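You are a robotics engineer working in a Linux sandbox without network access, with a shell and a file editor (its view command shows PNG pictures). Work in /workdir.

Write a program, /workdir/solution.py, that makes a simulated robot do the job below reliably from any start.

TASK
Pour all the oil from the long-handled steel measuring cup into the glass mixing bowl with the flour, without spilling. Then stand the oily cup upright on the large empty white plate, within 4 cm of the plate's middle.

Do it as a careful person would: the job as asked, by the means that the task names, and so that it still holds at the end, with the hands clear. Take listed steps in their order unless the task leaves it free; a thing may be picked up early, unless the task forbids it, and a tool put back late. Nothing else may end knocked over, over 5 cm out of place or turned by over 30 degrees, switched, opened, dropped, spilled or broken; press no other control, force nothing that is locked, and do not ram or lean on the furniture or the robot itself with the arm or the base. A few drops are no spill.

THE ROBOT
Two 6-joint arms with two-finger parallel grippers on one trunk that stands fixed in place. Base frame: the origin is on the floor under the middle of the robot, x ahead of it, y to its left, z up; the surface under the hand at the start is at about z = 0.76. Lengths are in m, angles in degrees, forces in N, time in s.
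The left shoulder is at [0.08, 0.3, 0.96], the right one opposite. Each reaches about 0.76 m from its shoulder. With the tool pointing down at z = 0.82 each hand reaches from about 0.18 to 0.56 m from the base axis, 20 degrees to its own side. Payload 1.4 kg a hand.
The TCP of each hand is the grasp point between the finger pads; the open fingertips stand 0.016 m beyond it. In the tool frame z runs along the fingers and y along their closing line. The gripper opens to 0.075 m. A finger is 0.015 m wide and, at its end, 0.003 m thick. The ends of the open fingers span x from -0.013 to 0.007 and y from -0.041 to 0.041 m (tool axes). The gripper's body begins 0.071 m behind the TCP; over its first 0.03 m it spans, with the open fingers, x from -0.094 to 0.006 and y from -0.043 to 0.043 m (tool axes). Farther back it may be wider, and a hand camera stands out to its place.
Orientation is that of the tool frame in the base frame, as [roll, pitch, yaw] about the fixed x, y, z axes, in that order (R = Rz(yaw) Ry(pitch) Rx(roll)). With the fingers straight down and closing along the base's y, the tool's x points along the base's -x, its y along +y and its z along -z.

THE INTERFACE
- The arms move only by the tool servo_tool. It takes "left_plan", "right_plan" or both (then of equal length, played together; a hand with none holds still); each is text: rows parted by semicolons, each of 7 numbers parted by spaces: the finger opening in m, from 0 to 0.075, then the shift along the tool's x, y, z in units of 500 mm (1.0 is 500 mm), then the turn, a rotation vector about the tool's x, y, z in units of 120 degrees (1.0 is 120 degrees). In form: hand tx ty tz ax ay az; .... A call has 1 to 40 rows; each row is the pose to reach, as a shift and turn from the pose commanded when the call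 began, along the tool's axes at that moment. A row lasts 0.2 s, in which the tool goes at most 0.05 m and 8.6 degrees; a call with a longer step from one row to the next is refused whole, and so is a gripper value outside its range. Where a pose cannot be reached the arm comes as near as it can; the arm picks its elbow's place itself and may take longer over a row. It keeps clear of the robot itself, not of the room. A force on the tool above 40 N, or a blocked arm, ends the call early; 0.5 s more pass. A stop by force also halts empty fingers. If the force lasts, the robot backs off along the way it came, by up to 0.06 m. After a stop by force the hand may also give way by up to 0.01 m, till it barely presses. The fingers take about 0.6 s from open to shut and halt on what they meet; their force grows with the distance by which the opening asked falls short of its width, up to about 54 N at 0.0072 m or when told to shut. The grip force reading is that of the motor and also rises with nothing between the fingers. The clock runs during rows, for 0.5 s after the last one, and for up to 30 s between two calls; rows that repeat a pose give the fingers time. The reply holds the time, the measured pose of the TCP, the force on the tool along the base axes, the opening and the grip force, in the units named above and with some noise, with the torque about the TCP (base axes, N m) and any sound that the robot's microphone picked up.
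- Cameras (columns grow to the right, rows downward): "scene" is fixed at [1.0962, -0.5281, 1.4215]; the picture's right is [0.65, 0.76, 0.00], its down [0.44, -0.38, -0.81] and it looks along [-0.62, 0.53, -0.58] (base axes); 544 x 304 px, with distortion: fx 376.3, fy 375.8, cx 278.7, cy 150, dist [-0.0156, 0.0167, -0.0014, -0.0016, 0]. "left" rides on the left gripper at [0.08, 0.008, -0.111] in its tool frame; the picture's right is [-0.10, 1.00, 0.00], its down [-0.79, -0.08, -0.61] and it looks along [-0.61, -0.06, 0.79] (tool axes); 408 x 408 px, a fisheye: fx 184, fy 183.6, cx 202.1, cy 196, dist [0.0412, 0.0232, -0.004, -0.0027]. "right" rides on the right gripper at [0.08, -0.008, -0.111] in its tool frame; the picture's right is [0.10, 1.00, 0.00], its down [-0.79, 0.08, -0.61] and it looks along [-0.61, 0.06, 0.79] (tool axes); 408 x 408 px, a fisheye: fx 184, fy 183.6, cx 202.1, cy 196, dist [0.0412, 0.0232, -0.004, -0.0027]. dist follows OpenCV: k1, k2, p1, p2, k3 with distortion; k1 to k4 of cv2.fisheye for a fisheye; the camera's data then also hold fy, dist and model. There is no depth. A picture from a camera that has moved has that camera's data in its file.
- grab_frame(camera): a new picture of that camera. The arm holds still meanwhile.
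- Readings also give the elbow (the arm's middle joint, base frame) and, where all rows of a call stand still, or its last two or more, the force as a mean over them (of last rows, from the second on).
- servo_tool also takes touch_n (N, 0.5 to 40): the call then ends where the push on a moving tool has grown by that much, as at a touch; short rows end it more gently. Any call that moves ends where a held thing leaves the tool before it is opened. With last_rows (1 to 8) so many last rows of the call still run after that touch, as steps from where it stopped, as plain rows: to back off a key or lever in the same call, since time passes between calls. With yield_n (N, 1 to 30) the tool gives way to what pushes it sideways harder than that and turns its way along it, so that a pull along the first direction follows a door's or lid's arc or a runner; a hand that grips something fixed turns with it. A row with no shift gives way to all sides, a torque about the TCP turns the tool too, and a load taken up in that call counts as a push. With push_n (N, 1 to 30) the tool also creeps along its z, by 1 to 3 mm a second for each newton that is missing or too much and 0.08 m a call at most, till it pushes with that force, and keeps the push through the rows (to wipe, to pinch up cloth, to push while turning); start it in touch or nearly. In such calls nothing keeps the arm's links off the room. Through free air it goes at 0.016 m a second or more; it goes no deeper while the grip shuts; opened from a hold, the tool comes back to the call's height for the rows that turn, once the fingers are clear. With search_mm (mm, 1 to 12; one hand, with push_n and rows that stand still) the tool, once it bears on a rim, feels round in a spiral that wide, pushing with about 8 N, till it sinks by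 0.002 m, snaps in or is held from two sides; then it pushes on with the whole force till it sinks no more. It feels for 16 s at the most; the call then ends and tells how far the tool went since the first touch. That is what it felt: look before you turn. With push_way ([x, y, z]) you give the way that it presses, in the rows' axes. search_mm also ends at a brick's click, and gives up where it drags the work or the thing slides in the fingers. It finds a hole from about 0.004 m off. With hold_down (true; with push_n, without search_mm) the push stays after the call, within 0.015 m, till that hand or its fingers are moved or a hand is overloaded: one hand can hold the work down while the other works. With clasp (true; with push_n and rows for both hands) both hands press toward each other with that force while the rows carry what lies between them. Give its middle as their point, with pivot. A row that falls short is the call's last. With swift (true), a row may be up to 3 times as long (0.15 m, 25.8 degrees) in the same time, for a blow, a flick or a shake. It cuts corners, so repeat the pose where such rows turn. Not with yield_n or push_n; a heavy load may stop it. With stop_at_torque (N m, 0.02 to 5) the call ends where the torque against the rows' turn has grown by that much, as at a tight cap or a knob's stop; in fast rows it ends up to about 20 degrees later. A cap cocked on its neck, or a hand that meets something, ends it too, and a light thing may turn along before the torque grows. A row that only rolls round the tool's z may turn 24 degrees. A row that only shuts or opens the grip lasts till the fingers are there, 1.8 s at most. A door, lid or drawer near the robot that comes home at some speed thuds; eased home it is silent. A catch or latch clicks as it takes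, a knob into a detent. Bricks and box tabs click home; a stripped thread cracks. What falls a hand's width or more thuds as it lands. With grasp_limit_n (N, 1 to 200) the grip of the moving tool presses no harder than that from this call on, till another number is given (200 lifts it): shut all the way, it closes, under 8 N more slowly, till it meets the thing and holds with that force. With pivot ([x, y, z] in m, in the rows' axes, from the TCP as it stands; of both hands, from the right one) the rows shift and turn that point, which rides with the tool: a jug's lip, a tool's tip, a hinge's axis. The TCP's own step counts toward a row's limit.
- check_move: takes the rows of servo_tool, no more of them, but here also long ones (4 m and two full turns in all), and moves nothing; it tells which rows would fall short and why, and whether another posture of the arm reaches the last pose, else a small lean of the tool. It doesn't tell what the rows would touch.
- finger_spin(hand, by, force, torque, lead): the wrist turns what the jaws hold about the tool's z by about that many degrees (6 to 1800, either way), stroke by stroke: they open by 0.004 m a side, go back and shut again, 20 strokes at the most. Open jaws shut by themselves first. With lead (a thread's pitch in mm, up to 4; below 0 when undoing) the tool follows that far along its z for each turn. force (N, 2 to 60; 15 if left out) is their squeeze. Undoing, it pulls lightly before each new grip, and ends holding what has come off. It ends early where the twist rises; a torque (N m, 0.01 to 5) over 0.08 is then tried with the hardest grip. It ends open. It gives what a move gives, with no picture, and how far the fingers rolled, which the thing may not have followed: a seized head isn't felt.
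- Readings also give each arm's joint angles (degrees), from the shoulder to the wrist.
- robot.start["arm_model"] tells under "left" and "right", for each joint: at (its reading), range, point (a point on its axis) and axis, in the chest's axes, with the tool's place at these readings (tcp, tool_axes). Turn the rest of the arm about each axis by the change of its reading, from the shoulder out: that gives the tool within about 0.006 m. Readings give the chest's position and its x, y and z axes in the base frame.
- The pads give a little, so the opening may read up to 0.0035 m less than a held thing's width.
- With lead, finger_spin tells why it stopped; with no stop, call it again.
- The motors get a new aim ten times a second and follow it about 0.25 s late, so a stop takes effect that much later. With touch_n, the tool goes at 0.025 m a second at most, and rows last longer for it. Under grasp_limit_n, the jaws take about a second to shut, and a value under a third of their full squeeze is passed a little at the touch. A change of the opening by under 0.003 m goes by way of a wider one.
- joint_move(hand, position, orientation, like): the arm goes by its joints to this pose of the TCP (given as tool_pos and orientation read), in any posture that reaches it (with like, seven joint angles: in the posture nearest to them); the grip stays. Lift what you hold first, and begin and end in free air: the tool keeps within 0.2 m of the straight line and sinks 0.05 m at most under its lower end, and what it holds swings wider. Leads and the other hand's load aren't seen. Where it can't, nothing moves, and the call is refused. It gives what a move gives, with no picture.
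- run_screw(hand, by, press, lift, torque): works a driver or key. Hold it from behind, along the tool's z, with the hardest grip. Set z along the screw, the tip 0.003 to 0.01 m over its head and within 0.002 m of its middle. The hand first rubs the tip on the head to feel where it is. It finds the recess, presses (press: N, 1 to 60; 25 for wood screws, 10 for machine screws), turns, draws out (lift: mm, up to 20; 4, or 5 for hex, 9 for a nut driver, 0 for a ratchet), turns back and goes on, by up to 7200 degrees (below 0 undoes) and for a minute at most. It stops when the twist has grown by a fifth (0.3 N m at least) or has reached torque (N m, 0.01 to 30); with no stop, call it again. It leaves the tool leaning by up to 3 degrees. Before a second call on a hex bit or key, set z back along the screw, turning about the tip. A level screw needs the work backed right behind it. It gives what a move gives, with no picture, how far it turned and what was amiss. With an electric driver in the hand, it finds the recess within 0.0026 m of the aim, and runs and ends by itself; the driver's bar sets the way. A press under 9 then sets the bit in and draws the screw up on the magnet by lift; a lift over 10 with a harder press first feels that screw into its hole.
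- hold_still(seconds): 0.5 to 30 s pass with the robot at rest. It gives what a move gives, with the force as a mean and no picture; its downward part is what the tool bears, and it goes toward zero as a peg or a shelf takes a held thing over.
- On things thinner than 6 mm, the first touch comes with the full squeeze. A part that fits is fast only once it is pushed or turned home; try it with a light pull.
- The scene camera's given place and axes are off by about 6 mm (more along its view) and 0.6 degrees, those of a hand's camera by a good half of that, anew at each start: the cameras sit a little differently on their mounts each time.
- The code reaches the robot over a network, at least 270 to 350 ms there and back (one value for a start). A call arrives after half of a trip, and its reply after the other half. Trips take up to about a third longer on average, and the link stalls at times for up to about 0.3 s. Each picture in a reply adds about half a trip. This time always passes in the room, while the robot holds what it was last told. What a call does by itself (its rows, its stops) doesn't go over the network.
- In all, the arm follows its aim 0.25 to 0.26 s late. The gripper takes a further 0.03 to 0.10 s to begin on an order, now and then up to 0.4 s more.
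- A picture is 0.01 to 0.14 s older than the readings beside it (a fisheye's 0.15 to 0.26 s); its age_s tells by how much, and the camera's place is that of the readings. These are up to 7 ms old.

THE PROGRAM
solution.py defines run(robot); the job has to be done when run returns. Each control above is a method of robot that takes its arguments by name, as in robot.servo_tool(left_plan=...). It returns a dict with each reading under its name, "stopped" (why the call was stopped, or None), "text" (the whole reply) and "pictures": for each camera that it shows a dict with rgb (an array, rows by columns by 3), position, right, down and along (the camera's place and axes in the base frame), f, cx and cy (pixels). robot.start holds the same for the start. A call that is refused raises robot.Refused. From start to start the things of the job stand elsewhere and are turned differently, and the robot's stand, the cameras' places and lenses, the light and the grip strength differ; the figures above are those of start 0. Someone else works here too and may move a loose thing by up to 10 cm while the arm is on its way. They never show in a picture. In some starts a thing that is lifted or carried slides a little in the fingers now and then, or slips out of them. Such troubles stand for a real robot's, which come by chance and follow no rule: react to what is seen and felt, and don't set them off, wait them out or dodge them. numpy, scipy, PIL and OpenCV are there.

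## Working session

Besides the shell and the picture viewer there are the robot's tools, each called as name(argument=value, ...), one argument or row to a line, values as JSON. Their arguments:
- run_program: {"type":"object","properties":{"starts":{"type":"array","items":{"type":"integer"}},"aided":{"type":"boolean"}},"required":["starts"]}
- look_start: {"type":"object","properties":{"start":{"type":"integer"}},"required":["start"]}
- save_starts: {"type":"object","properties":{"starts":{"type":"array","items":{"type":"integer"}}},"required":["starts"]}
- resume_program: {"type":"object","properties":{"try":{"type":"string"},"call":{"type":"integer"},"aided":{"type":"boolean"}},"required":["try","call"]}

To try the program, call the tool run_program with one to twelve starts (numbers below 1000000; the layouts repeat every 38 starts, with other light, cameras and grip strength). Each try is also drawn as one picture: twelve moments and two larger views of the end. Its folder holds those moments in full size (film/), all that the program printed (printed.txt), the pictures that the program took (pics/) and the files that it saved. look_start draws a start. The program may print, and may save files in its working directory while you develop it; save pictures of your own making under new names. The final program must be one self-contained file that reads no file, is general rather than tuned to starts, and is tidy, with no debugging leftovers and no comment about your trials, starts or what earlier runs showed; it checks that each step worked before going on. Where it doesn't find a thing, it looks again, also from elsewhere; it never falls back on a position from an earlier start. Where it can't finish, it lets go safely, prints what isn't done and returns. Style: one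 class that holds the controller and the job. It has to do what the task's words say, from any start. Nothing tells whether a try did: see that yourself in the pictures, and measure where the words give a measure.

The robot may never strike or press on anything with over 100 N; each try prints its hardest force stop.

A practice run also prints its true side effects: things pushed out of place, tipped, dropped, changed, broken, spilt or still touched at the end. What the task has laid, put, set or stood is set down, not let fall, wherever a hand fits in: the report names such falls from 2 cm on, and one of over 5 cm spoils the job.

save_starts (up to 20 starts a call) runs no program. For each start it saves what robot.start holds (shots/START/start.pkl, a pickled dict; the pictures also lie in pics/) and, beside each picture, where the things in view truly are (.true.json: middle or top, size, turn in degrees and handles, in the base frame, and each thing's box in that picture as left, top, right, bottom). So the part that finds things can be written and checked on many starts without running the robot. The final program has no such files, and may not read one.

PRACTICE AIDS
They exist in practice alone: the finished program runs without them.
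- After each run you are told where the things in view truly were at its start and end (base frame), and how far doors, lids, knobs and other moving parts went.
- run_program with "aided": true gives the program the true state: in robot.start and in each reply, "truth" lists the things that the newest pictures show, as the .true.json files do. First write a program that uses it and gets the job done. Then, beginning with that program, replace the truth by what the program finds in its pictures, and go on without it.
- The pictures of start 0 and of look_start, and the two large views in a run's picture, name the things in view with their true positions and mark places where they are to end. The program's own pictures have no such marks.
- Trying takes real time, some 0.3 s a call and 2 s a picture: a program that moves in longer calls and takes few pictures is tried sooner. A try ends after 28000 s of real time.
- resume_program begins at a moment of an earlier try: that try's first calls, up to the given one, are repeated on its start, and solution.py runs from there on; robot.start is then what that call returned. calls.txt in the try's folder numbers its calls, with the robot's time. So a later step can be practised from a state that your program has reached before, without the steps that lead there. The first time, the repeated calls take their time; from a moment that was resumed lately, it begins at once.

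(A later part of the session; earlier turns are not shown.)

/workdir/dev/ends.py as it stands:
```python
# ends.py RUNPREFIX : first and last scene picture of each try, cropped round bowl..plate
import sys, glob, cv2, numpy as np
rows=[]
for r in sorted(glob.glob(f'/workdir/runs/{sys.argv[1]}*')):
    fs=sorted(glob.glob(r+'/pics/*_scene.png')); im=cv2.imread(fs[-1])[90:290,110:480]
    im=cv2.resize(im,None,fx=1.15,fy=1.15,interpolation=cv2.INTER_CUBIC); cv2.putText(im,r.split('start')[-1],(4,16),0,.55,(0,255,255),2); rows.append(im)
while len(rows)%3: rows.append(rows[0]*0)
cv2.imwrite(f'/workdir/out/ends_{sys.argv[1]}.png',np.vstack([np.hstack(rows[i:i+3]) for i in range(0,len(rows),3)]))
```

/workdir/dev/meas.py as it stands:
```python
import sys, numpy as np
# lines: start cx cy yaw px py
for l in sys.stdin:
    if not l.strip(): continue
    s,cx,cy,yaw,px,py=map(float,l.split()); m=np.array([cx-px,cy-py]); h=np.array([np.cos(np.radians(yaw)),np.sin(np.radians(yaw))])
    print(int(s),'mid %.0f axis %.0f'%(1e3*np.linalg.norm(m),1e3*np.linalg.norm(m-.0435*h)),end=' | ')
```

View /workdir/out/ends_027.png

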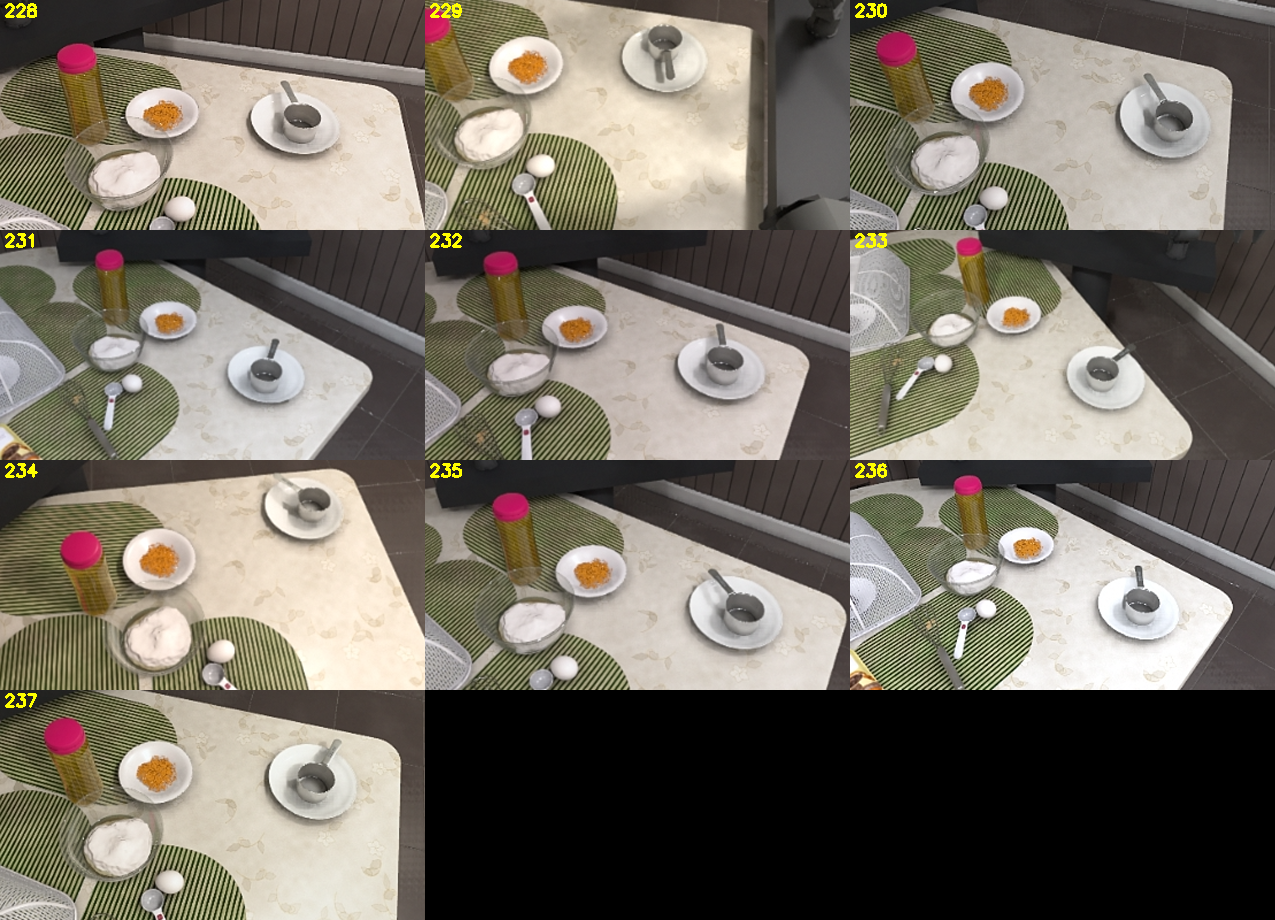

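run_program(
  starts=[238,239,240,241,242,243,244,245,246,247,248,249],
)

```text
start 238: the program ran to its end; ended at 245 s after 96 calls; force stops 0; side effects: none; picture: runs/028_start238/film.png
truly, at the start (base frame, m): measuring cup middle [0.55, 0.054, 0.786], turned 138.0 degrees; glass mixing bowl middle [0.596, -0.289, 0.805], turned 135.0 degrees; side plate middle [0.684, 0.21, 0.77], turned 159.0 degrees; oil bottle middle [0.431, -0.293, 0.868], turned 135.0 degrees; bottle cap middle [0.431, -0.293, 0.97], turned 135.0 degrees; plate middle [0.476, -0.135, 0.776], turned 135.0 degrees; striped place mat middle [0.294, -0.24, 0.761], turned -137.0 degrees; egg middle [0.719, -0.23, 0.783], turned 139.0 degrees; striped place mat middle [0.556, -0.527, 0.761], turned 135.0 degrees; measuring spoon middle [0.778, -0.278, 0.771], turned -4.0 degrees; striped place mat middle [0.826, -0.325, 0.761], turned 135.0 degrees; fried meat patty middle [0.681, -0.596, 0.773], turned -120.0 degrees; saucer middle [0.681, -0.595, 0.775], turned 135.0 degrees; food cover middle [0.599, -0.648, 0.84], turned 128.0 degrees; whisk middle [0.826, -0.323, 0.779], turned -146.0 degrees
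truly, at the end (base frame, m): measuring cup middle [0.665, 0.222, 0.792], turned 165.0 degrees; glass mixing bowl middle [0.596, -0.288, 0.805], turned 135.0 degrees; side plate middle [0.684, 0.21, 0.77], turned 159.0 degrees; bottle cap middle [0.431, -0.293, 0.97], turned 135.0 degrees; oil bottle middle [0.431, -0.293, 0.868], turned 135.0 degrees; striped place mat middle [0.294, -0.24, 0.761], turned -137.0 degrees; striped place mat middle [0.556, -0.527, 0.761], turned 135.0 degrees; striped place mat middle [0.338, -0.713, 0.761], turned 135.0 degrees; food cover middle [0.599, -0.648, 0.84], turned 128.0 degrees
The cup stands on the plate; its oil is in the bowl.

start 239: the program ran to its end; ended at 171 s after 62 calls; force stops 0; side effects: none; picture: runs/028_start239/film.png
truly, at the start (base frame, m): measuring cup middle [0.669, 0.055, 0.786], turned 43.0 degrees; glass mixing bowl middle [0.596, -0.218, 0.805], turned 135.0 degrees; side plate middle [0.677, 0.333, 0.77], turned 165.0 degrees; oil bottle middle [0.431, -0.222, 0.868], turned 135.0 degrees; bottle cap middle [0.431, -0.222, 0.97], turned 135.0 degrees; striped place mat middle [0.556, -0.456, 0.761], turned 135.0 degrees; plate middle [0.476, -0.065, 0.776], turned 135.0 degrees; striped place mat middle [0.294, -0.17, 0.761], turned -137.0 degrees; egg middle [0.719, -0.16, 0.783], turned 139.0 degrees; food cover middle [0.599, -0.577, 0.84], turned 128.0 degrees; measuring spoon middle [0.778, -0.207, 0.771], turned -4.0 degrees; fried meat patty middle [0.681, -0.525, 0.773], turned -120.0 degrees; saucer middle [0.681, -0.524, 0.775], turned 135.0 degrees; striped place mat middle [0.826, -0.254, 0.761], turned 135.0 degrees; whisk middle [0.826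, -0.252, 0.779], turned -146.0 degrees; striped place mat middle [0.338, -0.643, 0.761], turned 135.0 degrees
truly, at the end (base frame, m): measuring cup middle [0.677, 0.36, 0.792], turned 81.0 degrees; glass mixing bowl middle [0.596, -0.217, 0.805], turned 135.0 degrees; side plate middle [0.677, 0.333, 0.77], turned 165.0 degrees; bottle cap middle [0.431, -0.222, 0.97], turned 135.0 degrees; oil bottle middle [0.431, -0.222, 0.868], turned 135.0 degrees; striped place mat middle [0.338, -0.643, 0.761], turned 135.0 degrees; striped place mat middle [0.556, -0.457, 0.761], turned 135.0 degrees; food cover middle [0.599, -0.577, 0.84], turned 128.0 degrees; striped place mat middle [0.294, -0.17, 0.761], turned -137.0 degrees
The cup stands on the plate; its oil is in the bowl.

start 240: the program ran to its end; ended at 245 s after 85 calls; force stops 0; side effects: none; picture: runs/028_start240/film.png
truly, at the start (base frame, m): measuring cup middle [0.632, 0.056, 0.786], turned 34.0 degrees; glass mixing bowl middle [0.596, -0.218, 0.805], turned 135.0 degrees; side plate middle [0.723, 0.261, 0.77], turned -46.0 degrees; oil bottle middle [0.431, -0.222, 0.868], turned 135.0 degrees; bottle cap middle [0.431, -0.222, 0.97], turned 135.0 degrees; striped place mat middle [0.556, -0.456, 0.761], turned 135.0 degrees; plate middle [0.476, -0.065, 0.776], turned 135.0 degrees; striped place mat middle [0.294, -0.17, 0.761], turned -137.0 degrees; egg middle [0.719, -0.16, 0.783], turned 139.0 degrees; food cover middle [0.599, -0.577, 0.84], turned 128.0 degrees; measuring spoon middle [0.778, -0.207, 0.771], turned -4.0 degrees; fried meat patty middle [0.681, -0.525, 0.773], turned -120.0 degrees; saucer middle [0.681, -0.524, 0.775], turned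 135.0 degrees; striped place mat middle [0.826, -0.254, 0.761], turned 135.0 degrees; whisk middle [0.826, -0.252, 0.779], turned -146.0 degrees; striped place mat middle [0.338, -0.643, 0.761], turned 135.0 degrees
truly, at the end (base frame, m): measuring cup middle [0.698, 0.27, 0.792], turned 162.0 degrees; glass mixing bowl middle [0.596, -0.217, 0.805], turned 135.0 degrees; side plate middle [0.723, 0.261, 0.77], turned -46.0 degrees; bottle cap middle [0.431, -0.222, 0.97], turned 135.0 degrees; oil bottle middle [0.431, -0.222, 0.868], turned 135.0 degrees; striped place mat middle [0.338, -0.643, 0.761], turned 135.0 degrees; striped place mat middle [0.556, -0.457, 0.761], turned 135.0 degrees; striped place mat middle [0.294, -0.17, 0.761], turned -137.0 degrees; food cover middle [0.599, -0.577, 0.84], turned 128.0 degrees
The cup stands on the plate; its oil is in the bowl.

start 241: the program ran to its end; ended at 149 s after 56 calls; force stops 0; side effects: none; picture: runs/028_start241/film.png
truly, at the start (base frame, m): measuring cup middle [0.538, 0.093, 0.786], turned 121.0 degrees; glass mixing bowl middle [0.596, -0.218, 0.805], turned 135.0 degrees; side plate middle [0.679, 0.304, 0.77], turned -179.0 degrees; oil bottle middle [0.431, -0.222, 0.868], turned 135.0 degrees; bottle cap middle [0.431, -0.222, 0.97], turned 135.0 degrees; striped place mat middle [0.556, -0.456, 0.761], turned 135.0 degrees; plate middle [0.476, -0.065, 0.776], turned 135.0 degrees; striped place mat middle [0.294, -0.17, 0.761], turned -137.0 degrees; egg middle [0.719, -0.16, 0.783], turned 139.0 degrees; food cover middle [0.599, -0.577, 0.84], turned 128.0 degrees; measuring spoon middle [0.778, -0.207, 0.771], turned -4.0 degrees; fried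 meat patty middle [0.681, -0.525, 0.773], turned -120.0 degrees; saucer middle [0.681, -0.524, 0.775], turned 135.0 degrees; striped place mat middle [0.826, -0.254, 0.761], turned 135.0 degrees; whisk middle [0.826, -0.252, 0.779], turned -146.0 degrees; striped place mat middle [0.338, -0.643, 0.761], turned 135.0 degrees
truly, at the end (base frame, m): measuring cup middle [0.655, 0.318, 0.792], turned 168.0 degrees; glass mixing bowl middle [0.596, -0.217, 0.805], turned 135.0 degrees; side plate middle [0.679, 0.304, 0.77], turned -179.0 degrees; bottle cap middle [0.431, -0.222, 0.97], turned 135.0 degrees; oil bottle middle [0.431, -0.222, 0.868], turned 135.0 degrees; striped place mat middle [0.338, -0.643, 0.761], turned 135.0 degrees; striped place mat middle [0.556, -0.457, 0.761], turned 135.0 degrees; food cover middle [0.599, -0.577, 0.84], turned 128.0 degrees; striped place mat middle [0.294, -0.17, 0.761], turned -137.0 degrees
The cup stands on the plate; its oil is in the bowl.

start 242: the program ran to its end; ended at 149 s after 58 calls; force stops 0; side effects: none; picture: runs/028_start242/film.png
truly, at the start (base frame, m): measuring cup middle [0.642, 0.065, 0.786], turned 135.0 degrees; glass mixing bowl middle [0.631, -0.183, 0.805], turned 135.0 degrees; side plate middle [0.742, 0.223, 0.77], turned -157.0 degrees; oil bottle middle [0.466, -0.187, 0.868], turned 135.0 degrees; bottle cap middle [0.466, -0.187, 0.97], turned 135.0 degrees; striped place mat middle [0.33, -0.134, 0.761], turned -137.0 degrees; striped place mat middle [0.591, -0.421, 0.761], turned 135.0 degrees; plate middle [0.512, -0.029, 0.776], turned 135.0 degrees; striped place mat middle [0.374, -0.607, 0.761], turned 135.0 degrees; food cover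 middle [0.634, -0.542, 0.84], turned 128.0 degrees; fried meat patty middle [0.716, -0.49, 0.773], turned -120.0 degrees; saucer middle [0.717, -0.489, 0.775], turned 135.0 degrees; egg middle [0.754, -0.124, 0.783], turned 139.0 degrees; measuring spoon middle [0.814, -0.172, 0.771], turned -4.0 degrees
truly, at the end (base frame, m): measuring cup middle [0.722, 0.228, 0.792], turned 171.0 degrees; glass mixing bowl middle [0.631, -0.182, 0.805], turned 135.0 degrees; side plate middle [0.742, 0.223, 0.77], turned -157.0 degrees; bottle cap middle [0.466, -0.187, 0.97], turned 135.0 degrees; oil bottle middle [0.466, -0.187, 0.868], turned 135.0 degrees; striped place mat middle [0.374, -0.607, 0.761], turned 135.0 degrees; food cover middle [0.634, -0.542, 0.84], turned 128.0 degrees; striped place mat middle [0.591, -0.421, 0.761], turned 135.0 degrees; striped place mat middle [0.33, -0.134, 0.761], turned -137.0 degrees
The cup stands on the plate; its oil is in the bowl.

start 243: the program ran to its end; ended at 158 s after 57 calls; force stops 0; side effects: none; picture: runs/028_start243/film.png
truly, at the start (base frame, m): measuring cup middle [0.642, 0.04, 0.786], turned 130.0 degrees; glass mixing bowl middle [0.596, -0.218, 0.805], turned 135.0 degrees; side plate middle [0.672, 0.293, 0.77], turned -66.0 degrees; oil bottle middle [0.431, -0.222, 0.868], turned 135.0 degrees; bottle cap middle [0.431, -0.222, 0.97], turned 135.0 degrees; striped place mat middle [0.556, -0.456, 0.761], turned 135.0 degrees; plate middle [0.476, -0.065, 0.776], turned 135.0 degrees; striped place mat middle [0.294, -0.17, 0.761], turned -137.0 degrees; egg middle [0.719, -0.16, 0.783], turned 139.0 degrees; measuring spoon middle [0.778, -0.207, 0.771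], turned -4.0 degrees; food cover middle [0.599, -0.577, 0.84], turned 128.0 degrees; fried meat patty middle [0.681, -0.525, 0.773], turned -120.0 degrees; saucer middle [0.681, -0.524, 0.775], turned 135.0 degrees; striped place mat middle [0.826, -0.254, 0.761], turned 135.0 degrees; whisk middle [0.826, -0.252, 0.779], turned -146.0 degrees; striped place mat middle [0.338, -0.643, 0.761], turned 135.0 degrees
truly, at the end (base frame, m): measuring cup middle [0.648, 0.294, 0.792], turned -165.0 degrees; glass mixing bowl middle [0.596, -0.217, 0.805], turned 135.0 degrees; side plate middle [0.672, 0.293, 0.77], turned -66.0 degrees; bottle cap middle [0.431, -0.222, 0.97], turned 135.0 degrees; oil bottle middle [0.431, -0.222, 0.868], turned 135.0 degrees; striped place mat middle [0.338, -0.643, 0.761], turned 135.0 degrees; striped place mat middle [0.556, -0.457, 0.761], turned 135.0 degrees; food cover middle [0.599, -0.577, 0.84], turned 128.0 degrees; striped place mat middle [0.294, -0.17, 0.761], turned -137.0 degrees
The cup stands on the plate; its oil is in the bowl.

start 244: the program ran to its end; ended at 148 s after 57 calls; force stops 0; side effects: none; picture: runs/028_start244/film.png
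truly, at the start (base frame, m): measuring cup middle [0.606, 0.03, 0.786], turned 135.0 degrees; glass mixing bowl middle [0.596, -0.218, 0.805], turned 135.0 degrees; side plate middle [0.72, 0.197, 0.77], turned -64.0 degrees; oil bottle middle [0.431, -0.222, 0.868], turned 135.0 degrees; bottle cap middle [0.431, -0.222, 0.97], turned 135.0 degrees; striped place mat middle [0.556, -0.456, 0.761], turned 135.0 degrees; plate middle [0.476, -0.065, 0.776], turned 135.0 degrees; striped place mat middle [0.294, -0.17, 0.761], turned -137.0 degrees; egg middle [0.719, -0.16, 0.783], turned 139.0 degrees; food cover middle [0.599, -0.577, 0.84], turned 128.0 degrees; measuring spoon middle [0.778, -0.207, 0.771], turned -4.0 degrees; fried meat patty middle [0.681, -0.525, 0.773], turned -120.0 degrees; saucer middle [0.681, -0.524, 0.775], turned 135.0 degrees; striped place mat middle [0.826, -0.254, 0.761], turned 135.0 degrees; whisk middle [0.826, -0.252, 0.779], turned -146.0 degrees; striped place mat middle [0.338, -0.643, 0.761], turned 135.0 degrees
truly, at the end (base frame, m): measuring cup middle [0.701, 0.21, 0.792], turned 166.0 degrees; glass mixing bowl middle [0.596, -0.217, 0.805], turned 135.0 degrees; side plate middle [0.72, 0.197, 0.77], turned -64.0 degrees; bottle cap middle [0.431, -0.222, 0.97], turned 135.0 degrees; oil bottle middle [0.431, -0.222, 0.868], turned 135.0 degrees; striped place mat middle [0.338, -0.643, 0.761], turned 135.0 degrees; striped place mat middle [0.556, -0.457, 0.761], turned 135.0 degrees; food cover middle [0.599, -0.577, 0.84], turned 128.0 degrees; striped place mat middle [0.294, -0.17, 0.761], turned -137.0 degrees
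The cup stands on the plate; its oil is in the bowl.

start 245: the program ran to its end; ended at 151 s after 57 calls; force stops 0; side effects: none; picture: runs/028_start245/film.png
truly, at the start (base frame, m): measuring cup middle [0.642, 0.065, 0.786], turned 135.0 degrees; glass mixing bowl middle [0.631, -0.183, 0.805], turned 135.0 degrees; side plate middle [0.737, 0.246, 0.77], turned 123.0 degrees; oil bottle middle [0.466, -0.187, 0.868], turned 135.0 degrees; bottle cap middle [0.466, -0.187, 0.97], turned 135.0 degrees; striped place mat middle [0.33, -0.134, 0.761], turned -137.0 degrees; striped place mat middle [0.591, -0.421, 0.761], turned 135.0 degrees; plate middle [0.512, -0.029, 0.776], turned 135.0 degrees; striped place mat middle [0.374, -0.607, 0.761], turned 135.0 degrees; food cover middle [0.634, -0.542, 0.84], turned 128.0 degrees; fried meat patty middle [0.716, -0.49, 0.773], turned -120.0 degrees; saucer middle [0.717, -0.489, 0.775], turned 135.0 degrees; egg middle [0.754, -0.124, 0.783], turned 139.0 degrees; measuring spoon middle [0.814, -0.172, 0.771], turned -4.0 degrees
truly, at the end (base frame, m): measuring cup middle [0.715, 0.253, 0.792], turned 171.0 degrees; glass mixing bowl middle [0.631, -0.182, 0.805], turned 135.0 degrees; side plate middle [0.737, 0.246, 0.77], turned 123.0 degrees; bottle cap middle [0.466, -0.187, 0.97], turned 135.0 degrees; oil bottle middle [0.466, -0.187, 0.868], turned 135.0 degrees; striped place mat middle [0.374, -0.607, 0.761], turned 135.0 degrees; food cover middle [0.634, -0.542, 0.84], turned 128.0 degrees; striped place mat middle [0.591, -0.421, 0.761], turned 135.0 degrees; striped place mat middle [0.33, -0.134, 0.761], turned -137.0 degrees
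The cup stands on the plate; its oil is in the bowl.

start 246: the program ran to its end; ended at 257 s after 96 calls; force stops 0; side effects: none; picture: runs/028_start246/film.png
truly, at the start (base frame, m): measuring cup middle [0.767, 0.139, 0.786], turned 44.0 degrees; glass mixing bowl middle [0.631, -0.183, 0.805], turned 135.0 degrees; side plate middle [0.614, 0.27, 0.77], turned -35.0 degrees; oil bottle middle [0.466, -0.187, 0.868], turned 135.0 degrees; bottle cap middle [0.466, -0.187, 0.97], turned 135.0 degrees; striped place mat middle [0.33, -0.134, 0.761], turned -137.0 degrees; striped place mat middle [0.591, -0.421, 0.761], turned 135.0 degrees; plate middle [0.512, -0.029, 0.776], turned 135.0 degrees; striped place mat middle [0.374, -0.607, 0.761], turned 135.0 degrees; food cover middle [0.634, -0.542, 0.84], turned 128.0 degrees; saucer middle [0.717, -0.489, 0.775], turned 135.0 degrees; egg middle [0.754, -0.124, 0.783], turned 139.0 degrees; measuring spoon middle [0.814, -0.172, 0.771], turned -4.0 degrees
truly, at the end (base frame, m): measuring cup middle [0.595, 0.297, 0.792], turned 135.0 degrees; glass mixing bowl middle [0.631, -0.182, 0.805], turned 135.0 degrees; side plate middle [0.614, 0.27, 0.77], turned -35.0 degrees; bottle cap middle [0.466, -0.187, 0.97], turned 135.0 degrees; oil bottle middle [0.466, -0.187, 0.868], turned 135.0 degrees; striped place mat middle [0.374, -0.607, 0.761], turned 135.0 degrees; food cover middle [0.634, -0.542, 0.84], turned 128.0 degrees; striped place mat middle [0.591, -0.421, 0.761], turned 135.0 degrees; striped place mat middle [0.33, -0.134, 0.761], turned -137.0 degrees
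The cup stands on the plate; its oil is in the bowl.

start 247: the program ran to its end; ended at 150 s after 55 calls; force stops 0; side effects: none; picture: runs/028_start247/film.png
truly, at the start (base frame, m): measuring cup middle [0.642, 0.065, 0.786], turned 135.0 degrees; glass mixing bowl middle [0.631, -0.183, 0.805], turned 135.0 degrees; side plate middle [0.704, 0.304, 0.77], turned 11.0 degrees; oil bottle middle [0.466, -0.187, 0.868], turned 135.0 degrees; bottle cap middle [0.466, -0.187, 0.97], turned 135.0 degrees; striped place mat middle [0.33, -0.134, 0.761], turned -137.0 degrees; striped place mat middle [0.591, -0.421, 0.761], turned 135.0 degrees; plate middle [0.512, -0.029, 0.776], turned 135.0 degrees; striped place mat middle [0.374, -0.607, 0.761], turned 135.0 degrees; food cover middle [0.634, -0.542, 0.84], turned 128.0 degrees; fried meat patty middle [0.716, -0.49, 0.773], turned -120.0 degrees; saucer middle [0.717, -0.489, 0.775], turned 135.0 degrees; egg middle [0.754, -0.124, 0.783], turned 139.0 degrees; measuring spoon middle [0.814, -0.172, 0.771], turned -4.0 degrees
truly, at the end (base frame, m): measuring cup middle [0.687, 0.308, 0.792], turned 178.0 degrees; glass mixing bowl middle [0.631, -0.182, 0.805], turned 135.0 degrees; side plate middle [0.704, 0.304, 0.77], turned 11.0 degrees; bottle cap middle [0.466, -0.187, 0.97], turned 135.0 degrees; oil bottle middle [0.466, -0.187, 0.868], turned 135.0 degrees; striped place mat middle [0.374, -0.607, 0.761], turned 135.0 degrees; striped place mat middle [0.591, -0.421, 0.761], turned 135.0 degrees; food cover middle [0.634, -0.542, 0.84], turned 128.0 degrees; striped place mat middle [0.33, -0.134, 0.761], turned -137.0 degrees
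The cup stands on the plate; its oil is in the bowl.

start 248: the program ran to its end; ended at 153 s after 56 calls; force stops 0; side effects: none; picture: runs/028_start248/film.png
truly, at the start (base frame, m): measuring cup middle [0.645, 0.038, 0.786], turned 131.0 degrees; glass mixing bowl middle [0.631, -0.183, 0.805], turned 135.0 degrees; side plate middle [0.693, 0.29, 0.77], turned -100.0 degrees; oil bottle middle [0.466, -0.187, 0.868], turned 135.0 degrees; bottle cap middle [0.466, -0.187, 0.97], turned 135.0 degrees; striped place mat middle [0.33, -0.134, 0.761], turned -137.0 degrees; striped place mat middle [0.591, -0.421, 0.761], turned 135.0 degrees; plate middle [0.512, -0.029, 0.776], turned 135.0 degrees; striped place mat middle [0.374, -0.607, 0.761], turned 135.0 degrees; food cover middle [0.634, -0.542, 0.84], turned 128.0 degrees; saucer middle [0.717, -0.489, 0.775], turned 135.0 degrees; egg middle [0.754, -0.124, 0.783], turned 139.0 degrees; measuring spoon middle [0.814, -0.172, 0.771], turned -4.0 degrees
truly, at the end (base frame, m): measuring cup middle [0.674, 0.298, 0.792], turned 166.0 degrees; glass mixing bowl middle [0.631, -0.182, 0.805], turned 135.0 degrees; side plate middle [0.693, 0.29, 0.77], turned -100.0 degrees; bottle cap middle [0.466, -0.187, 0.97], turned 135.0 degrees; oil bottle middle [0.466, -0.187, 0.868], turned 135.0 degrees; striped place mat middle [0.374, -0.607, 0.761], turned 135.0 degrees; food cover middle [0.634, -0.542, 0.84], turned 128.0 degrees; striped place mat middle [0.591, -0.421, 0.761], turned 135.0 degrees; striped place mat middle [0.33, -0.134, 0.761], turned -137.0 degrees
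The cup stands on the plate; its oil is in the bowl.

start 249: the program ran to its end; ended at 154 s after 55 calls; force stops 0; side effects: none; picture: runs/028_start249/film.png
truly, at the start (base frame, m): measuring cup middle [0.642, 0.065, 0.786], turned 135.0 degrees; glass mixing bowl middle [0.631, -0.183, 0.805], turned 135.0 degrees; side plate middle [0.728, 0.301, 0.77], turned 25.0 degrees; oil bottle middle [0.466, -0.187, 0.868], turned 135.0 degrees; bottle cap middle [0.466, -0.187, 0.97], turned 135.0 degrees; striped place mat middle [0.33, -0.134, 0.761], turned -137.0 degrees; striped place mat middle [0.591, -0.421, 0.761], turned 135.0 degrees; plate middle [0.512, -0.029, 0.776], turned 135.0 degrees; striped place mat middle [0.374, -0.607, 0.761], turned 135.0 degrees; food cover middle [0.634, -0.542, 0.84], turned 128.0 degrees; fried meat patty middle [0.716, -0.49, 0.773], turned -120.0 degrees; saucer middle [0.717, -0.489, 0.775], turned 135.0 degrees; egg middle [0.754, -0.124, 0.783], turned 139.0 degrees; measuring spoon middle [0.814, -0.172, 0.771], turned -4.0 degrees
truly, at the end (base frame, m): measuring cup middle [0.703, 0.305, 0.792], turned 180.0 degrees; glass mixing bowl middle [0.631, -0.182, 0.805], turned 135.0 degrees; side plate middle [0.728, 0.301, 0.77], turned 24.0 degrees; bottle cap middle [0.466, -0.187, 0.97], turned 135.0 degrees; oil bottle middle [0.466, -0.187, 0.868], turned 135.0 degrees; striped place mat middle [0.374, -0.607, 0.761], turned 135.0 degrees; striped place mat middle [0.591, -0.421, 0.761], turned 135.0 degrees; food cover middle [0.634, -0.542, 0.84], turned 128.0 degrees; striped place mat middle [0.33, -0.134, 0.761], turned -137.0 degrees
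The cup stands on the plate; its oil is in the bowl.
```

```bash
cd /workdir; python3 dev/meas.py <<'EOF'
238 .665 .222 165 .684 .21
239 .677 .36 81 .677 .333
240 .698 .27 162 .723 .261
241 .655 .318 168 .679 .304
242 .722 .228 171 .742 .223
243 .648 .294 -165 .672 .293
244 .701 .21 166 .72 .197
245 .715 .253 171 .737 .246
246 .595 .297 135 .614 .27
247 .687 .308 178 .704 .304
248 .674 .298 166 .693 .29
249 .703 .305 180 .728 .301
EOF
python3 dev/ends.py 028
```

```text
238 mid 22 axis 23 | 239 mid 27 axis 17 | 240 mid 27 axis 17 | 241 mid 28 axis 19 | 242 mid 21 axis 23 | 243 mid 24 axis 22 | 244 mid 23 axis 23 | 245 mid 23 axis 21 | 246 mid 33 axis 12 | 247 mid 17 axis 27 | 248 mid 21 axis 23 | 249 mid 25 axis 19 | 
```

View /workdir/out/ends_028.png

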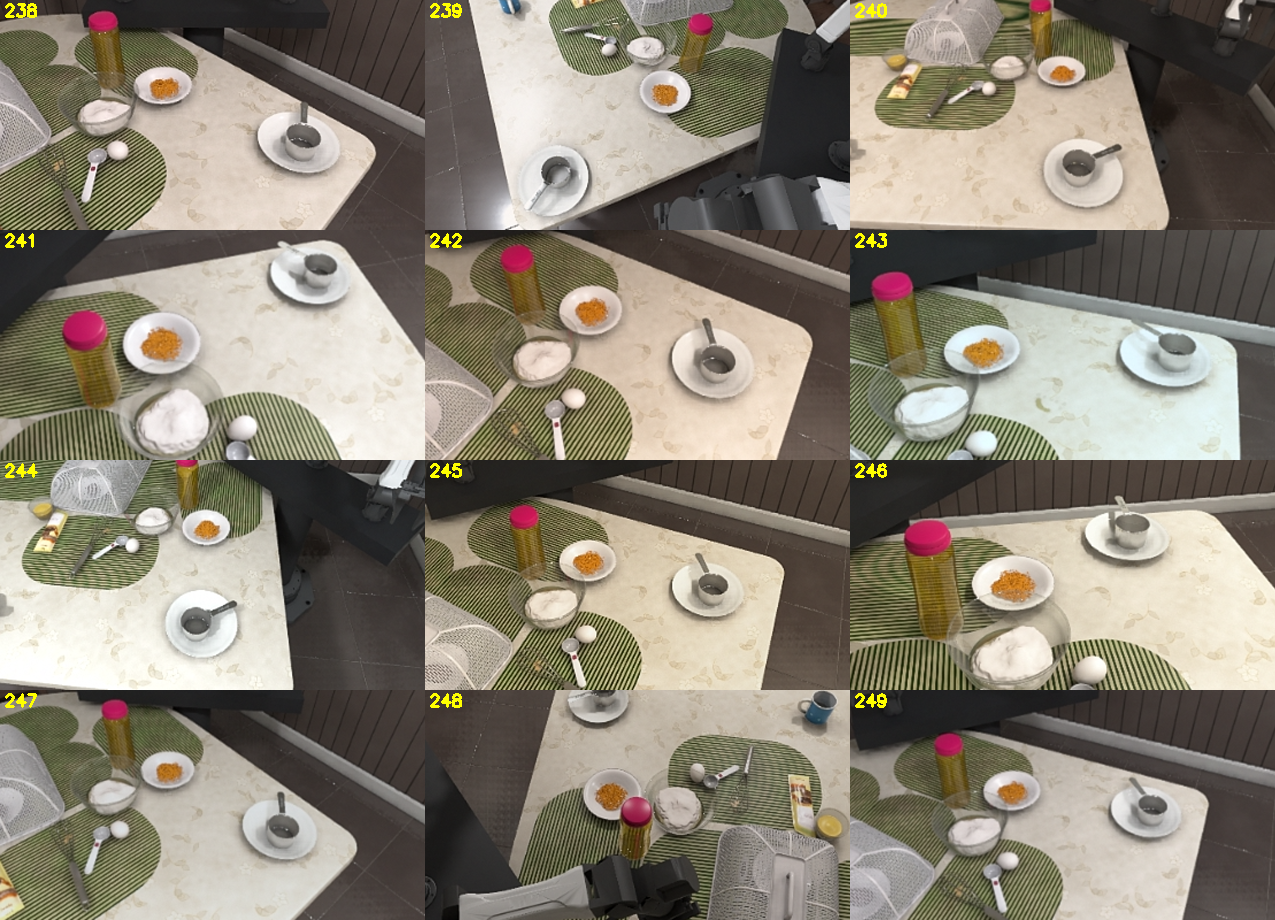

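run_program(
  starts=[250,251,252,253,254,255,256,257],
)

```text
start 250: the program ran to its end; ended at 145 s after 57 calls; force stops 0; side effects: none; picture: runs/029_start250/film.png
truly, at the start (base frame, m): measuring cup middle [0.642, 0.065, 0.786], turned 135.0 degrees; glass mixing bowl middle [0.631, -0.183, 0.805], turned 135.0 degrees; side plate middle [0.747, 0.222, 0.77], turned 127.0 degrees; oil bottle middle [0.466, -0.187, 0.868], turned 135.0 degrees; bottle cap middle [0.466, -0.187, 0.97], turned 135.0 degrees; striped place mat middle [0.33, -0.134, 0.761], turned -137.0 degrees; striped place mat middle [0.591, -0.421, 0.761], turned 135.0 degrees; plate middle [0.512, -0.029, 0.776], turned 135.0 degrees; striped place mat middle [0.374, -0.607, 0.761], turned 135.0 degrees; food cover middle [0.634, -0.542, 0.84], turned 128.0 degrees; fried meat patty middle [0.716, -0.49, 0.773], turned -120.0 degrees; saucer middle [0.717, -0.489, 0.775], turned 135.0 degrees; egg middle [0.754, -0.124, 0.783], turned 139.0 degrees; measuring spoon middle [0.814, -0.172, 0.771], turned -4.0 degrees
truly, at the end (base frame, m): measuring cup middle [0.73, 0.234, 0.792], turned 152.0 degrees; glass mixing bowl middle [0.631, -0.182, 0.805], turned 135.0 degrees; side plate middle [0.747, 0.222, 0.77], turned 127.0 degrees; bottle cap middle [0.466, -0.187, 0.97], turned 135.0 degrees; oil bottle middle [0.466, -0.187, 0.868], turned 135.0 degrees; striped place mat middle [0.374, -0.607, 0.761], turned 135.0 degrees; food cover middle [0.634, -0.542, 0.84], turned 128.0 degrees; striped place mat middle [0.591, -0.421, 0.761], turned 135.0 degrees; striped place mat middle [0.33, -0.134, 0.761], turned -137.0 degrees
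The cup stands on the plate; its oil is in the bowl.

start 251: the program ran to its end; ended at 225 s after 82 calls; force stops 0; side effects: none; picture: runs/029_start251/film.png
truly, at the start (base frame, m): measuring cup middle [0.72, 0.082, 0.786], turned 44.0 degrees; glass mixing bowl middle [0.596, -0.218, 0.805], turned 135.0 degrees; side plate middle [0.635, 0.283, 0.77], turned 94.0 degrees; oil bottle middle [0.431, -0.222, 0.868], turned 135.0 degrees; bottle cap middle [0.431, -0.222, 0.97], turned 135.0 degrees; striped place mat middle [0.556, -0.456, 0.761], turned 135.0 degrees; plate middle [0.476, -0.065, 0.776], turned 135.0 degrees; striped place mat middle [0.294, -0.17, 0.761], turned -137.0 degrees; egg middle [0.719, -0.16, 0.783], turned 139.0 degrees; food cover middle [0.599, -0.577, 0.84], turned 128.0 degrees; measuring spoon middle [0.778, -0.207, 0.771], turned -4.0 degrees; fried meat patty middle [0.681, -0.525, 0.773], turned -120.0 degrees; saucer middle [0.681, -0.524, 0.775], turned 135.0 degrees; striped place mat middle [0.826, -0.254, 0.761], turned 135.0 degrees; whisk middle [0.826, -0.252, 0.779], turned -146.0 degrees; striped place mat middle [0.338, -0.643, 0.761], turned 135.0 degrees
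truly, at the end (base frame, m): measuring cup middle [0.616, 0.305, 0.792], turned 135.0 degrees; glass mixing bowl middle [0.596, -0.217, 0.805], turned 135.0 degrees; side plate middle [0.635, 0.283, 0.77], turned 94.0 degrees; bottle cap middle [0.431, -0.222, 0.97], turned 135.0 degrees; oil bottle middle [0.431, -0.222, 0.868], turned 135.0 degrees; striped place mat middle [0.338, -0.643, 0.761], turned 135.0 degrees; striped place mat middle [0.556, -0.457, 0.761], turned 135.0 degrees; food cover middle [0.599, -0.577, 0.84], turned 128.0 degrees; striped place mat middle [0.294, -0.17, 0.761], turned -137.0 degrees
The cup stands on the plate; its oil is in the bowl.

start 252: the program ran to its end; ended at 150 s after 57 calls; force stops 0; side effects: none; picture: runs/029_start252/film.png
truly, at the start (base frame, m): measuring cup middle [0.606, 0.03, 0.786], turned 135.0 degrees; glass mixing bowl middle [0.596, -0.218, 0.805], turned 135.0 degrees; side plate middle [0.713, 0.269, 0.77], turned 150.0 degrees; oil bottle middle [0.431, -0.222, 0.868], turned 135.0 degrees; bottle cap middle [0.431, -0.222, 0.97], turned 135.0 degrees; striped place mat middle [0.556, -0.456, 0.761], turned 135.0 degrees; plate middle [0.476, -0.065, 0.776], turned 135.0 degrees; striped place mat middle [0.294, -0.17, 0.761], turned -137.0 degrees; egg middle [0.719, -0.16, 0.783], turned 139.0 degrees; food cover middle [0.599, -0.577, 0.84], turned 128.0 degrees; measuring spoon middle [0.778, -0.207, 0.771], turned -4.0 degrees; fried meat patty middle [0.681, -0.525, 0.773], turned -120.0 degrees; saucer middle [0.681, -0.524, 0.775], turned 135.0 degrees; striped place mat middle [0.826, -0.254, 0.761], turned 135.0 degrees; whisk middle [0.826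, -0.252, 0.779], turned -146.0 degrees; striped place mat middle [0.338, -0.643, 0.761], turned 135.0 degrees
truly, at the end (base frame, m): measuring cup middle [0.696, 0.27, 0.792], turned 175.0 degrees; glass mixing bowl middle [0.596, -0.217, 0.805], turned 135.0 degrees; side plate middle [0.713, 0.269, 0.77], turned 150.0 degrees; bottle cap middle [0.431, -0.222, 0.97], turned 135.0 degrees; oil bottle middle [0.431, -0.222, 0.868], turned 135.0 degrees; striped place mat middle [0.338, -0.643, 0.761], turned 135.0 degrees; striped place mat middle [0.556, -0.457, 0.761], turned 135.0 degrees; striped place mat middle [0.294, -0.17, 0.761], turned -137.0 degrees; food cover middle [0.599, -0.577, 0.84], turned 128.0 degrees
The cup stands on the plate; its oil is in the bowl.

start 253: the program ran to its end; ended at 148 s after 53 calls; force stops 0; side effects: none; picture: runs/029_start253/film.png
truly, at the start (base frame, m): measuring cup middle [0.606, -0.038, 0.786], turned 126.0 degrees; glass mixing bowl middle [0.596, -0.289, 0.805], turned 135.0 degrees; side plate middle [0.673, 0.198, 0.77], turned -78.0 degrees; oil bottle middle [0.431, -0.293, 0.868], turned 135.0 degrees; bottle cap middle [0.431, -0.293, 0.97], turned 135.0 degrees; plate middle [0.476, -0.135, 0.776], turned 135.0 degrees; striped place mat middle [0.294, -0.24, 0.761], turned -137.0 degrees; egg middle [0.719, -0.23, 0.783], turned 139.0 degrees; striped place mat middle [0.556, -0.527, 0.761], turned 135.0 degrees; measuring spoon middle [0.778, -0.278, 0.771], turned -4.0 degrees; striped place mat middle [0.826, -0.325, 0.761], turned 135.0 degrees; fried meat patty middle [0.681, -0.596, 0.773], turned -120.0 degrees; saucer middle [0.681, -0.595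, 0.775], turned 135.0 degrees; food cover middle [0.599, -0.648, 0.84], turned 128.0 degrees; whisk middle [0.826, -0.323, 0.779], turned -146.0 degrees
truly, at the end (base frame, m): measuring cup middle [0.65, 0.194, 0.792], turned -173.0 degrees; glass mixing bowl middle [0.596, -0.288, 0.805], turned 135.0 degrees; side plate middle [0.673, 0.198, 0.77], turned -77.0 degrees; bottle cap middle [0.431, -0.293, 0.97], turned 135.0 degrees; oil bottle middle [0.431, -0.293, 0.868], turned 135.0 degrees; striped place mat middle [0.294, -0.24, 0.761], turned -137.0 degrees; striped place mat middle [0.556, -0.527, 0.761], turned 135.0 degrees; striped place mat middle [0.338, -0.713, 0.761], turned 135.0 degrees; food cover middle [0.599, -0.648, 0.84], turned 128.0 degrees; plate middle [0.476, -0.135, 0.776], turned 135.0 degrees
The cup stands on the plate; its oil is in the bowl.

start 254: the program ran to its end; ended at 146 s after 55 calls; force stops 0; side effects: none; picture: runs/029_start254/film.png
truly, at the start (base frame, m): measuring cup middle [0.642, 0.065, 0.786], turned 135.0 degrees; glass mixing bowl middle [0.631, -0.183, 0.805], turned 135.0 degrees; side plate middle [0.706, 0.311, 0.77], turned -155.0 degrees; oil bottle middle [0.466, -0.187, 0.868], turned 135.0 degrees; bottle cap middle [0.466, -0.187, 0.97], turned 135.0 degrees; striped place mat middle [0.33, -0.134, 0.761], turned -137.0 degrees; striped place mat middle [0.591, -0.421, 0.761], turned 135.0 degrees; plate middle [0.512, -0.029, 0.776], turned 135.0 degrees; striped place mat middle [0.374, -0.607, 0.761], turned 135.0 degrees; food cover middle [0.634, -0.542, 0.84], turned 128.0 degrees; fried meat patty middle [0.716, -0.49, 0.773], turned -120.0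 degrees; saucer middle [0.717, -0.489, 0.775], turned 135.0 degrees; egg middle [0.754, -0.124, 0.783], turned 139.0 degrees; measuring spoon middle [0.814, -0.172, 0.771], turned -4.0 degrees
truly, at the end (base frame, m): measuring cup middle [0.676, 0.323, 0.792], turned 170.0 degrees; glass mixing bowl middle [0.631, -0.182, 0.805], turned 135.0 degrees; side plate middle [0.706, 0.311, 0.77], turned -155.0 degrees; bottle cap middle [0.466, -0.187, 0.97], turned 135.0 degrees; oil bottle middle [0.466, -0.187, 0.868], turned 135.0 degrees; striped place mat middle [0.374, -0.607, 0.761], turned 135.0 degrees; food cover middle [0.634, -0.542, 0.84], turned 128.0 degrees; striped place mat middle [0.591, -0.421, 0.761], turned 135.0 degrees; striped place mat middle [0.33, -0.134, 0.761], turned -137.0 degrees
The cup stands on the plate; its oil is in the bowl.

start 255: the program ran to its end; ended at 151 s after 55 calls; force stops 0; side effects: none; picture: runs/029_start255/film.png
truly, at the start (base frame, m): measuring cup middle [0.606, 0.03, 0.786], turned 135.0 degrees; glass mixing bowl middle [0.596, -0.218, 0.805], turned 135.0 degrees; side plate middle [0.649, 0.259, 0.77], turned -158.0 degrees; oil bottle middle [0.431, -0.222, 0.868], turned 135.0 degrees; bottle cap middle [0.431, -0.222, 0.97], turned 135.0 degrees; striped place mat middle [0.556, -0.456, 0.761], turned 135.0 degrees; plate middle [0.476, -0.065, 0.776], turned 135.0 degrees; striped place mat middle [0.294, -0.17, 0.761], turned -137.0 degrees; egg middle [0.719, -0.16, 0.783], turned 139.0 degrees; food cover middle [0.599, -0.577, 0.84], turned 128.0 degrees; measuring spoon middle [0.778, -0.207, 0.771], turned -4.0 degrees; fried meat patty middle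 [0.681, -0.525, 0.773], turned -120.0 degrees; saucer middle [0.681, -0.524, 0.775], turned 135.0 degrees; striped place mat middle [0.826, -0.254, 0.761], turned 135.0 degrees; whisk middle [0.826, -0.252, 0.779], turned -146.0 degrees; striped place mat middle [0.338, -0.643, 0.761], turned 135.0 degrees
truly, at the end (base frame, m): measuring cup middle [0.63, 0.266, 0.792], turned 154.0 degrees; glass mixing bowl middle [0.596, -0.217, 0.805], turned 135.0 degrees; side plate middle [0.649, 0.259, 0.77], turned -158.0 degrees; bottle cap middle [0.431, -0.222, 0.97], turned 135.0 degrees; oil bottle middle [0.431, -0.222, 0.868], turned 135.0 degrees; striped place mat middle [0.338, -0.643, 0.761], turned 135.0 degrees; striped place mat middle [0.556, -0.457, 0.761], turned 135.0 degrees; food cover middle [0.599, -0.577, 0.84], turned 128.0 degrees; striped place mat middle [0.294, -0.17, 0.761], turned -137.0 degrees
The cup stands on the plate; its oil is in the bowl.

start 256: the program ran to its end; ended at 168 s after 63 calls; force stops 0; side effects: none; picture: runs/029_start256/film.png
truly, at the start (base frame, m): measuring cup middle [0.714, 0.037, 0.786], turned 46.0 degrees; glass mixing bowl middle [0.631, -0.183, 0.805], turned 135.0 degrees; side plate middle [0.695, 0.351, 0.77], turned -24.0 degrees; oil bottle middle [0.466, -0.187, 0.868], turned 135.0 degrees; bottle cap middle [0.466, -0.187, 0.97], turned 135.0 degrees; striped place mat middle [0.33, -0.134, 0.761], turned -137.0 degrees; striped place mat middle [0.591, -0.421, 0.761], turned 135.0 degrees; plate middle [0.512, -0.029, 0.776], turned 135.0 degrees; striped place mat middle [0.374, -0.607, 0.761], turned 135.0 degrees; food cover middle [0.634, -0.542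, 0.84], turned 128.0 degrees; saucer middle [0.717, -0.489, 0.775], turned 135.0 degrees; egg middle [0.754, -0.124, 0.783], turned 139.0 degrees; measuring spoon middle [0.814, -0.172, 0.771], turned -4.0 degrees
truly, at the end (base frame, m): measuring cup middle [0.692, 0.365, 0.792], turned 81.0 degrees; glass mixing bowl middle [0.631, -0.182, 0.805], turned 135.0 degrees; side plate middle [0.695, 0.351, 0.77], turned -24.0 degrees; bottle cap middle [0.466, -0.187, 0.97], turned 135.0 degrees; oil bottle middle [0.466, -0.187, 0.868], turned 135.0 degrees; striped place mat middle [0.374, -0.607, 0.761], turned 135.0 degrees; food cover middle [0.634, -0.542, 0.84], turned 128.0 degrees; striped place mat middle [0.591, -0.421, 0.761], turned 135.0 degrees; striped place mat middle [0.33, -0.134, 0.761], turned -137.0 degrees
The cup stands on the plate; its oil is in the bowl.

start 257: the program ran to its end; ended at 150 s after 57 calls; force stops 0; side effects: none; picture: runs/029_start257/film.png
truly, at the start (base frame, m): measuring cup middle [0.636, 0.056, 0.786], turned 132.0 degrees; glass mixing bowl middle [0.596, -0.218, 0.805], turned 135.0 degrees; side plate middle [0.742, 0.243, 0.77], turned 131.0 degrees; oil bottle middle [0.431, -0.222, 0.868], turned 135.0 degrees; bottle cap middle [0.431, -0.222, 0.97], turned 135.0 degrees; striped place mat middle [0.556, -0.456, 0.761], turned 135.0 degrees; plate middle [0.476, -0.065, 0.776], turned 135.0 degrees; striped place mat middle [0.294, -0.17, 0.761], turned -137.0 degrees; egg middle [0.719, -0.16, 0.783], turned 139.0 degrees; food cover middle [0.599, -0.577, 0.84], turned 128.0 degrees; measuring spoon middle [0.778, -0.207, 0.771], turned -4.0 degrees; fried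 meat patty middle [0.681, -0.525, 0.773], turned -120.0 degrees; saucer middle [0.681, -0.524, 0.775], turned 135.0 degrees; striped place mat middle [0.826, -0.254, 0.761], turned 135.0 degrees; whisk middle [0.826, -0.252, 0.779], turned -146.0 degrees; striped place mat middle [0.338, -0.643, 0.761], turned 135.0 degrees
truly, at the end (base frame, m): measuring cup middle [0.717, 0.253, 0.792], turned 168.0 degrees; glass mixing bowl middle [0.596, -0.217, 0.805], turned 135.0 degrees; side plate middle [0.742, 0.243, 0.77], turned 131.0 degrees; bottle cap middle [0.431, -0.222, 0.97], turned 135.0 degrees; oil bottle middle [0.431, -0.222, 0.868], turned 135.0 degrees; striped place mat middle [0.338, -0.643, 0.761], turned 135.0 degrees; striped place mat middle [0.556, -0.457, 0.761], turned 135.0 degrees; food cover middle [0.599, -0.577, 0.84], turned 128.0 degrees; striped place mat middle [0.294, -0.17, 0.761], turned -137.0 degrees
The cup stands on the plate; its oil is in the bowl.
```

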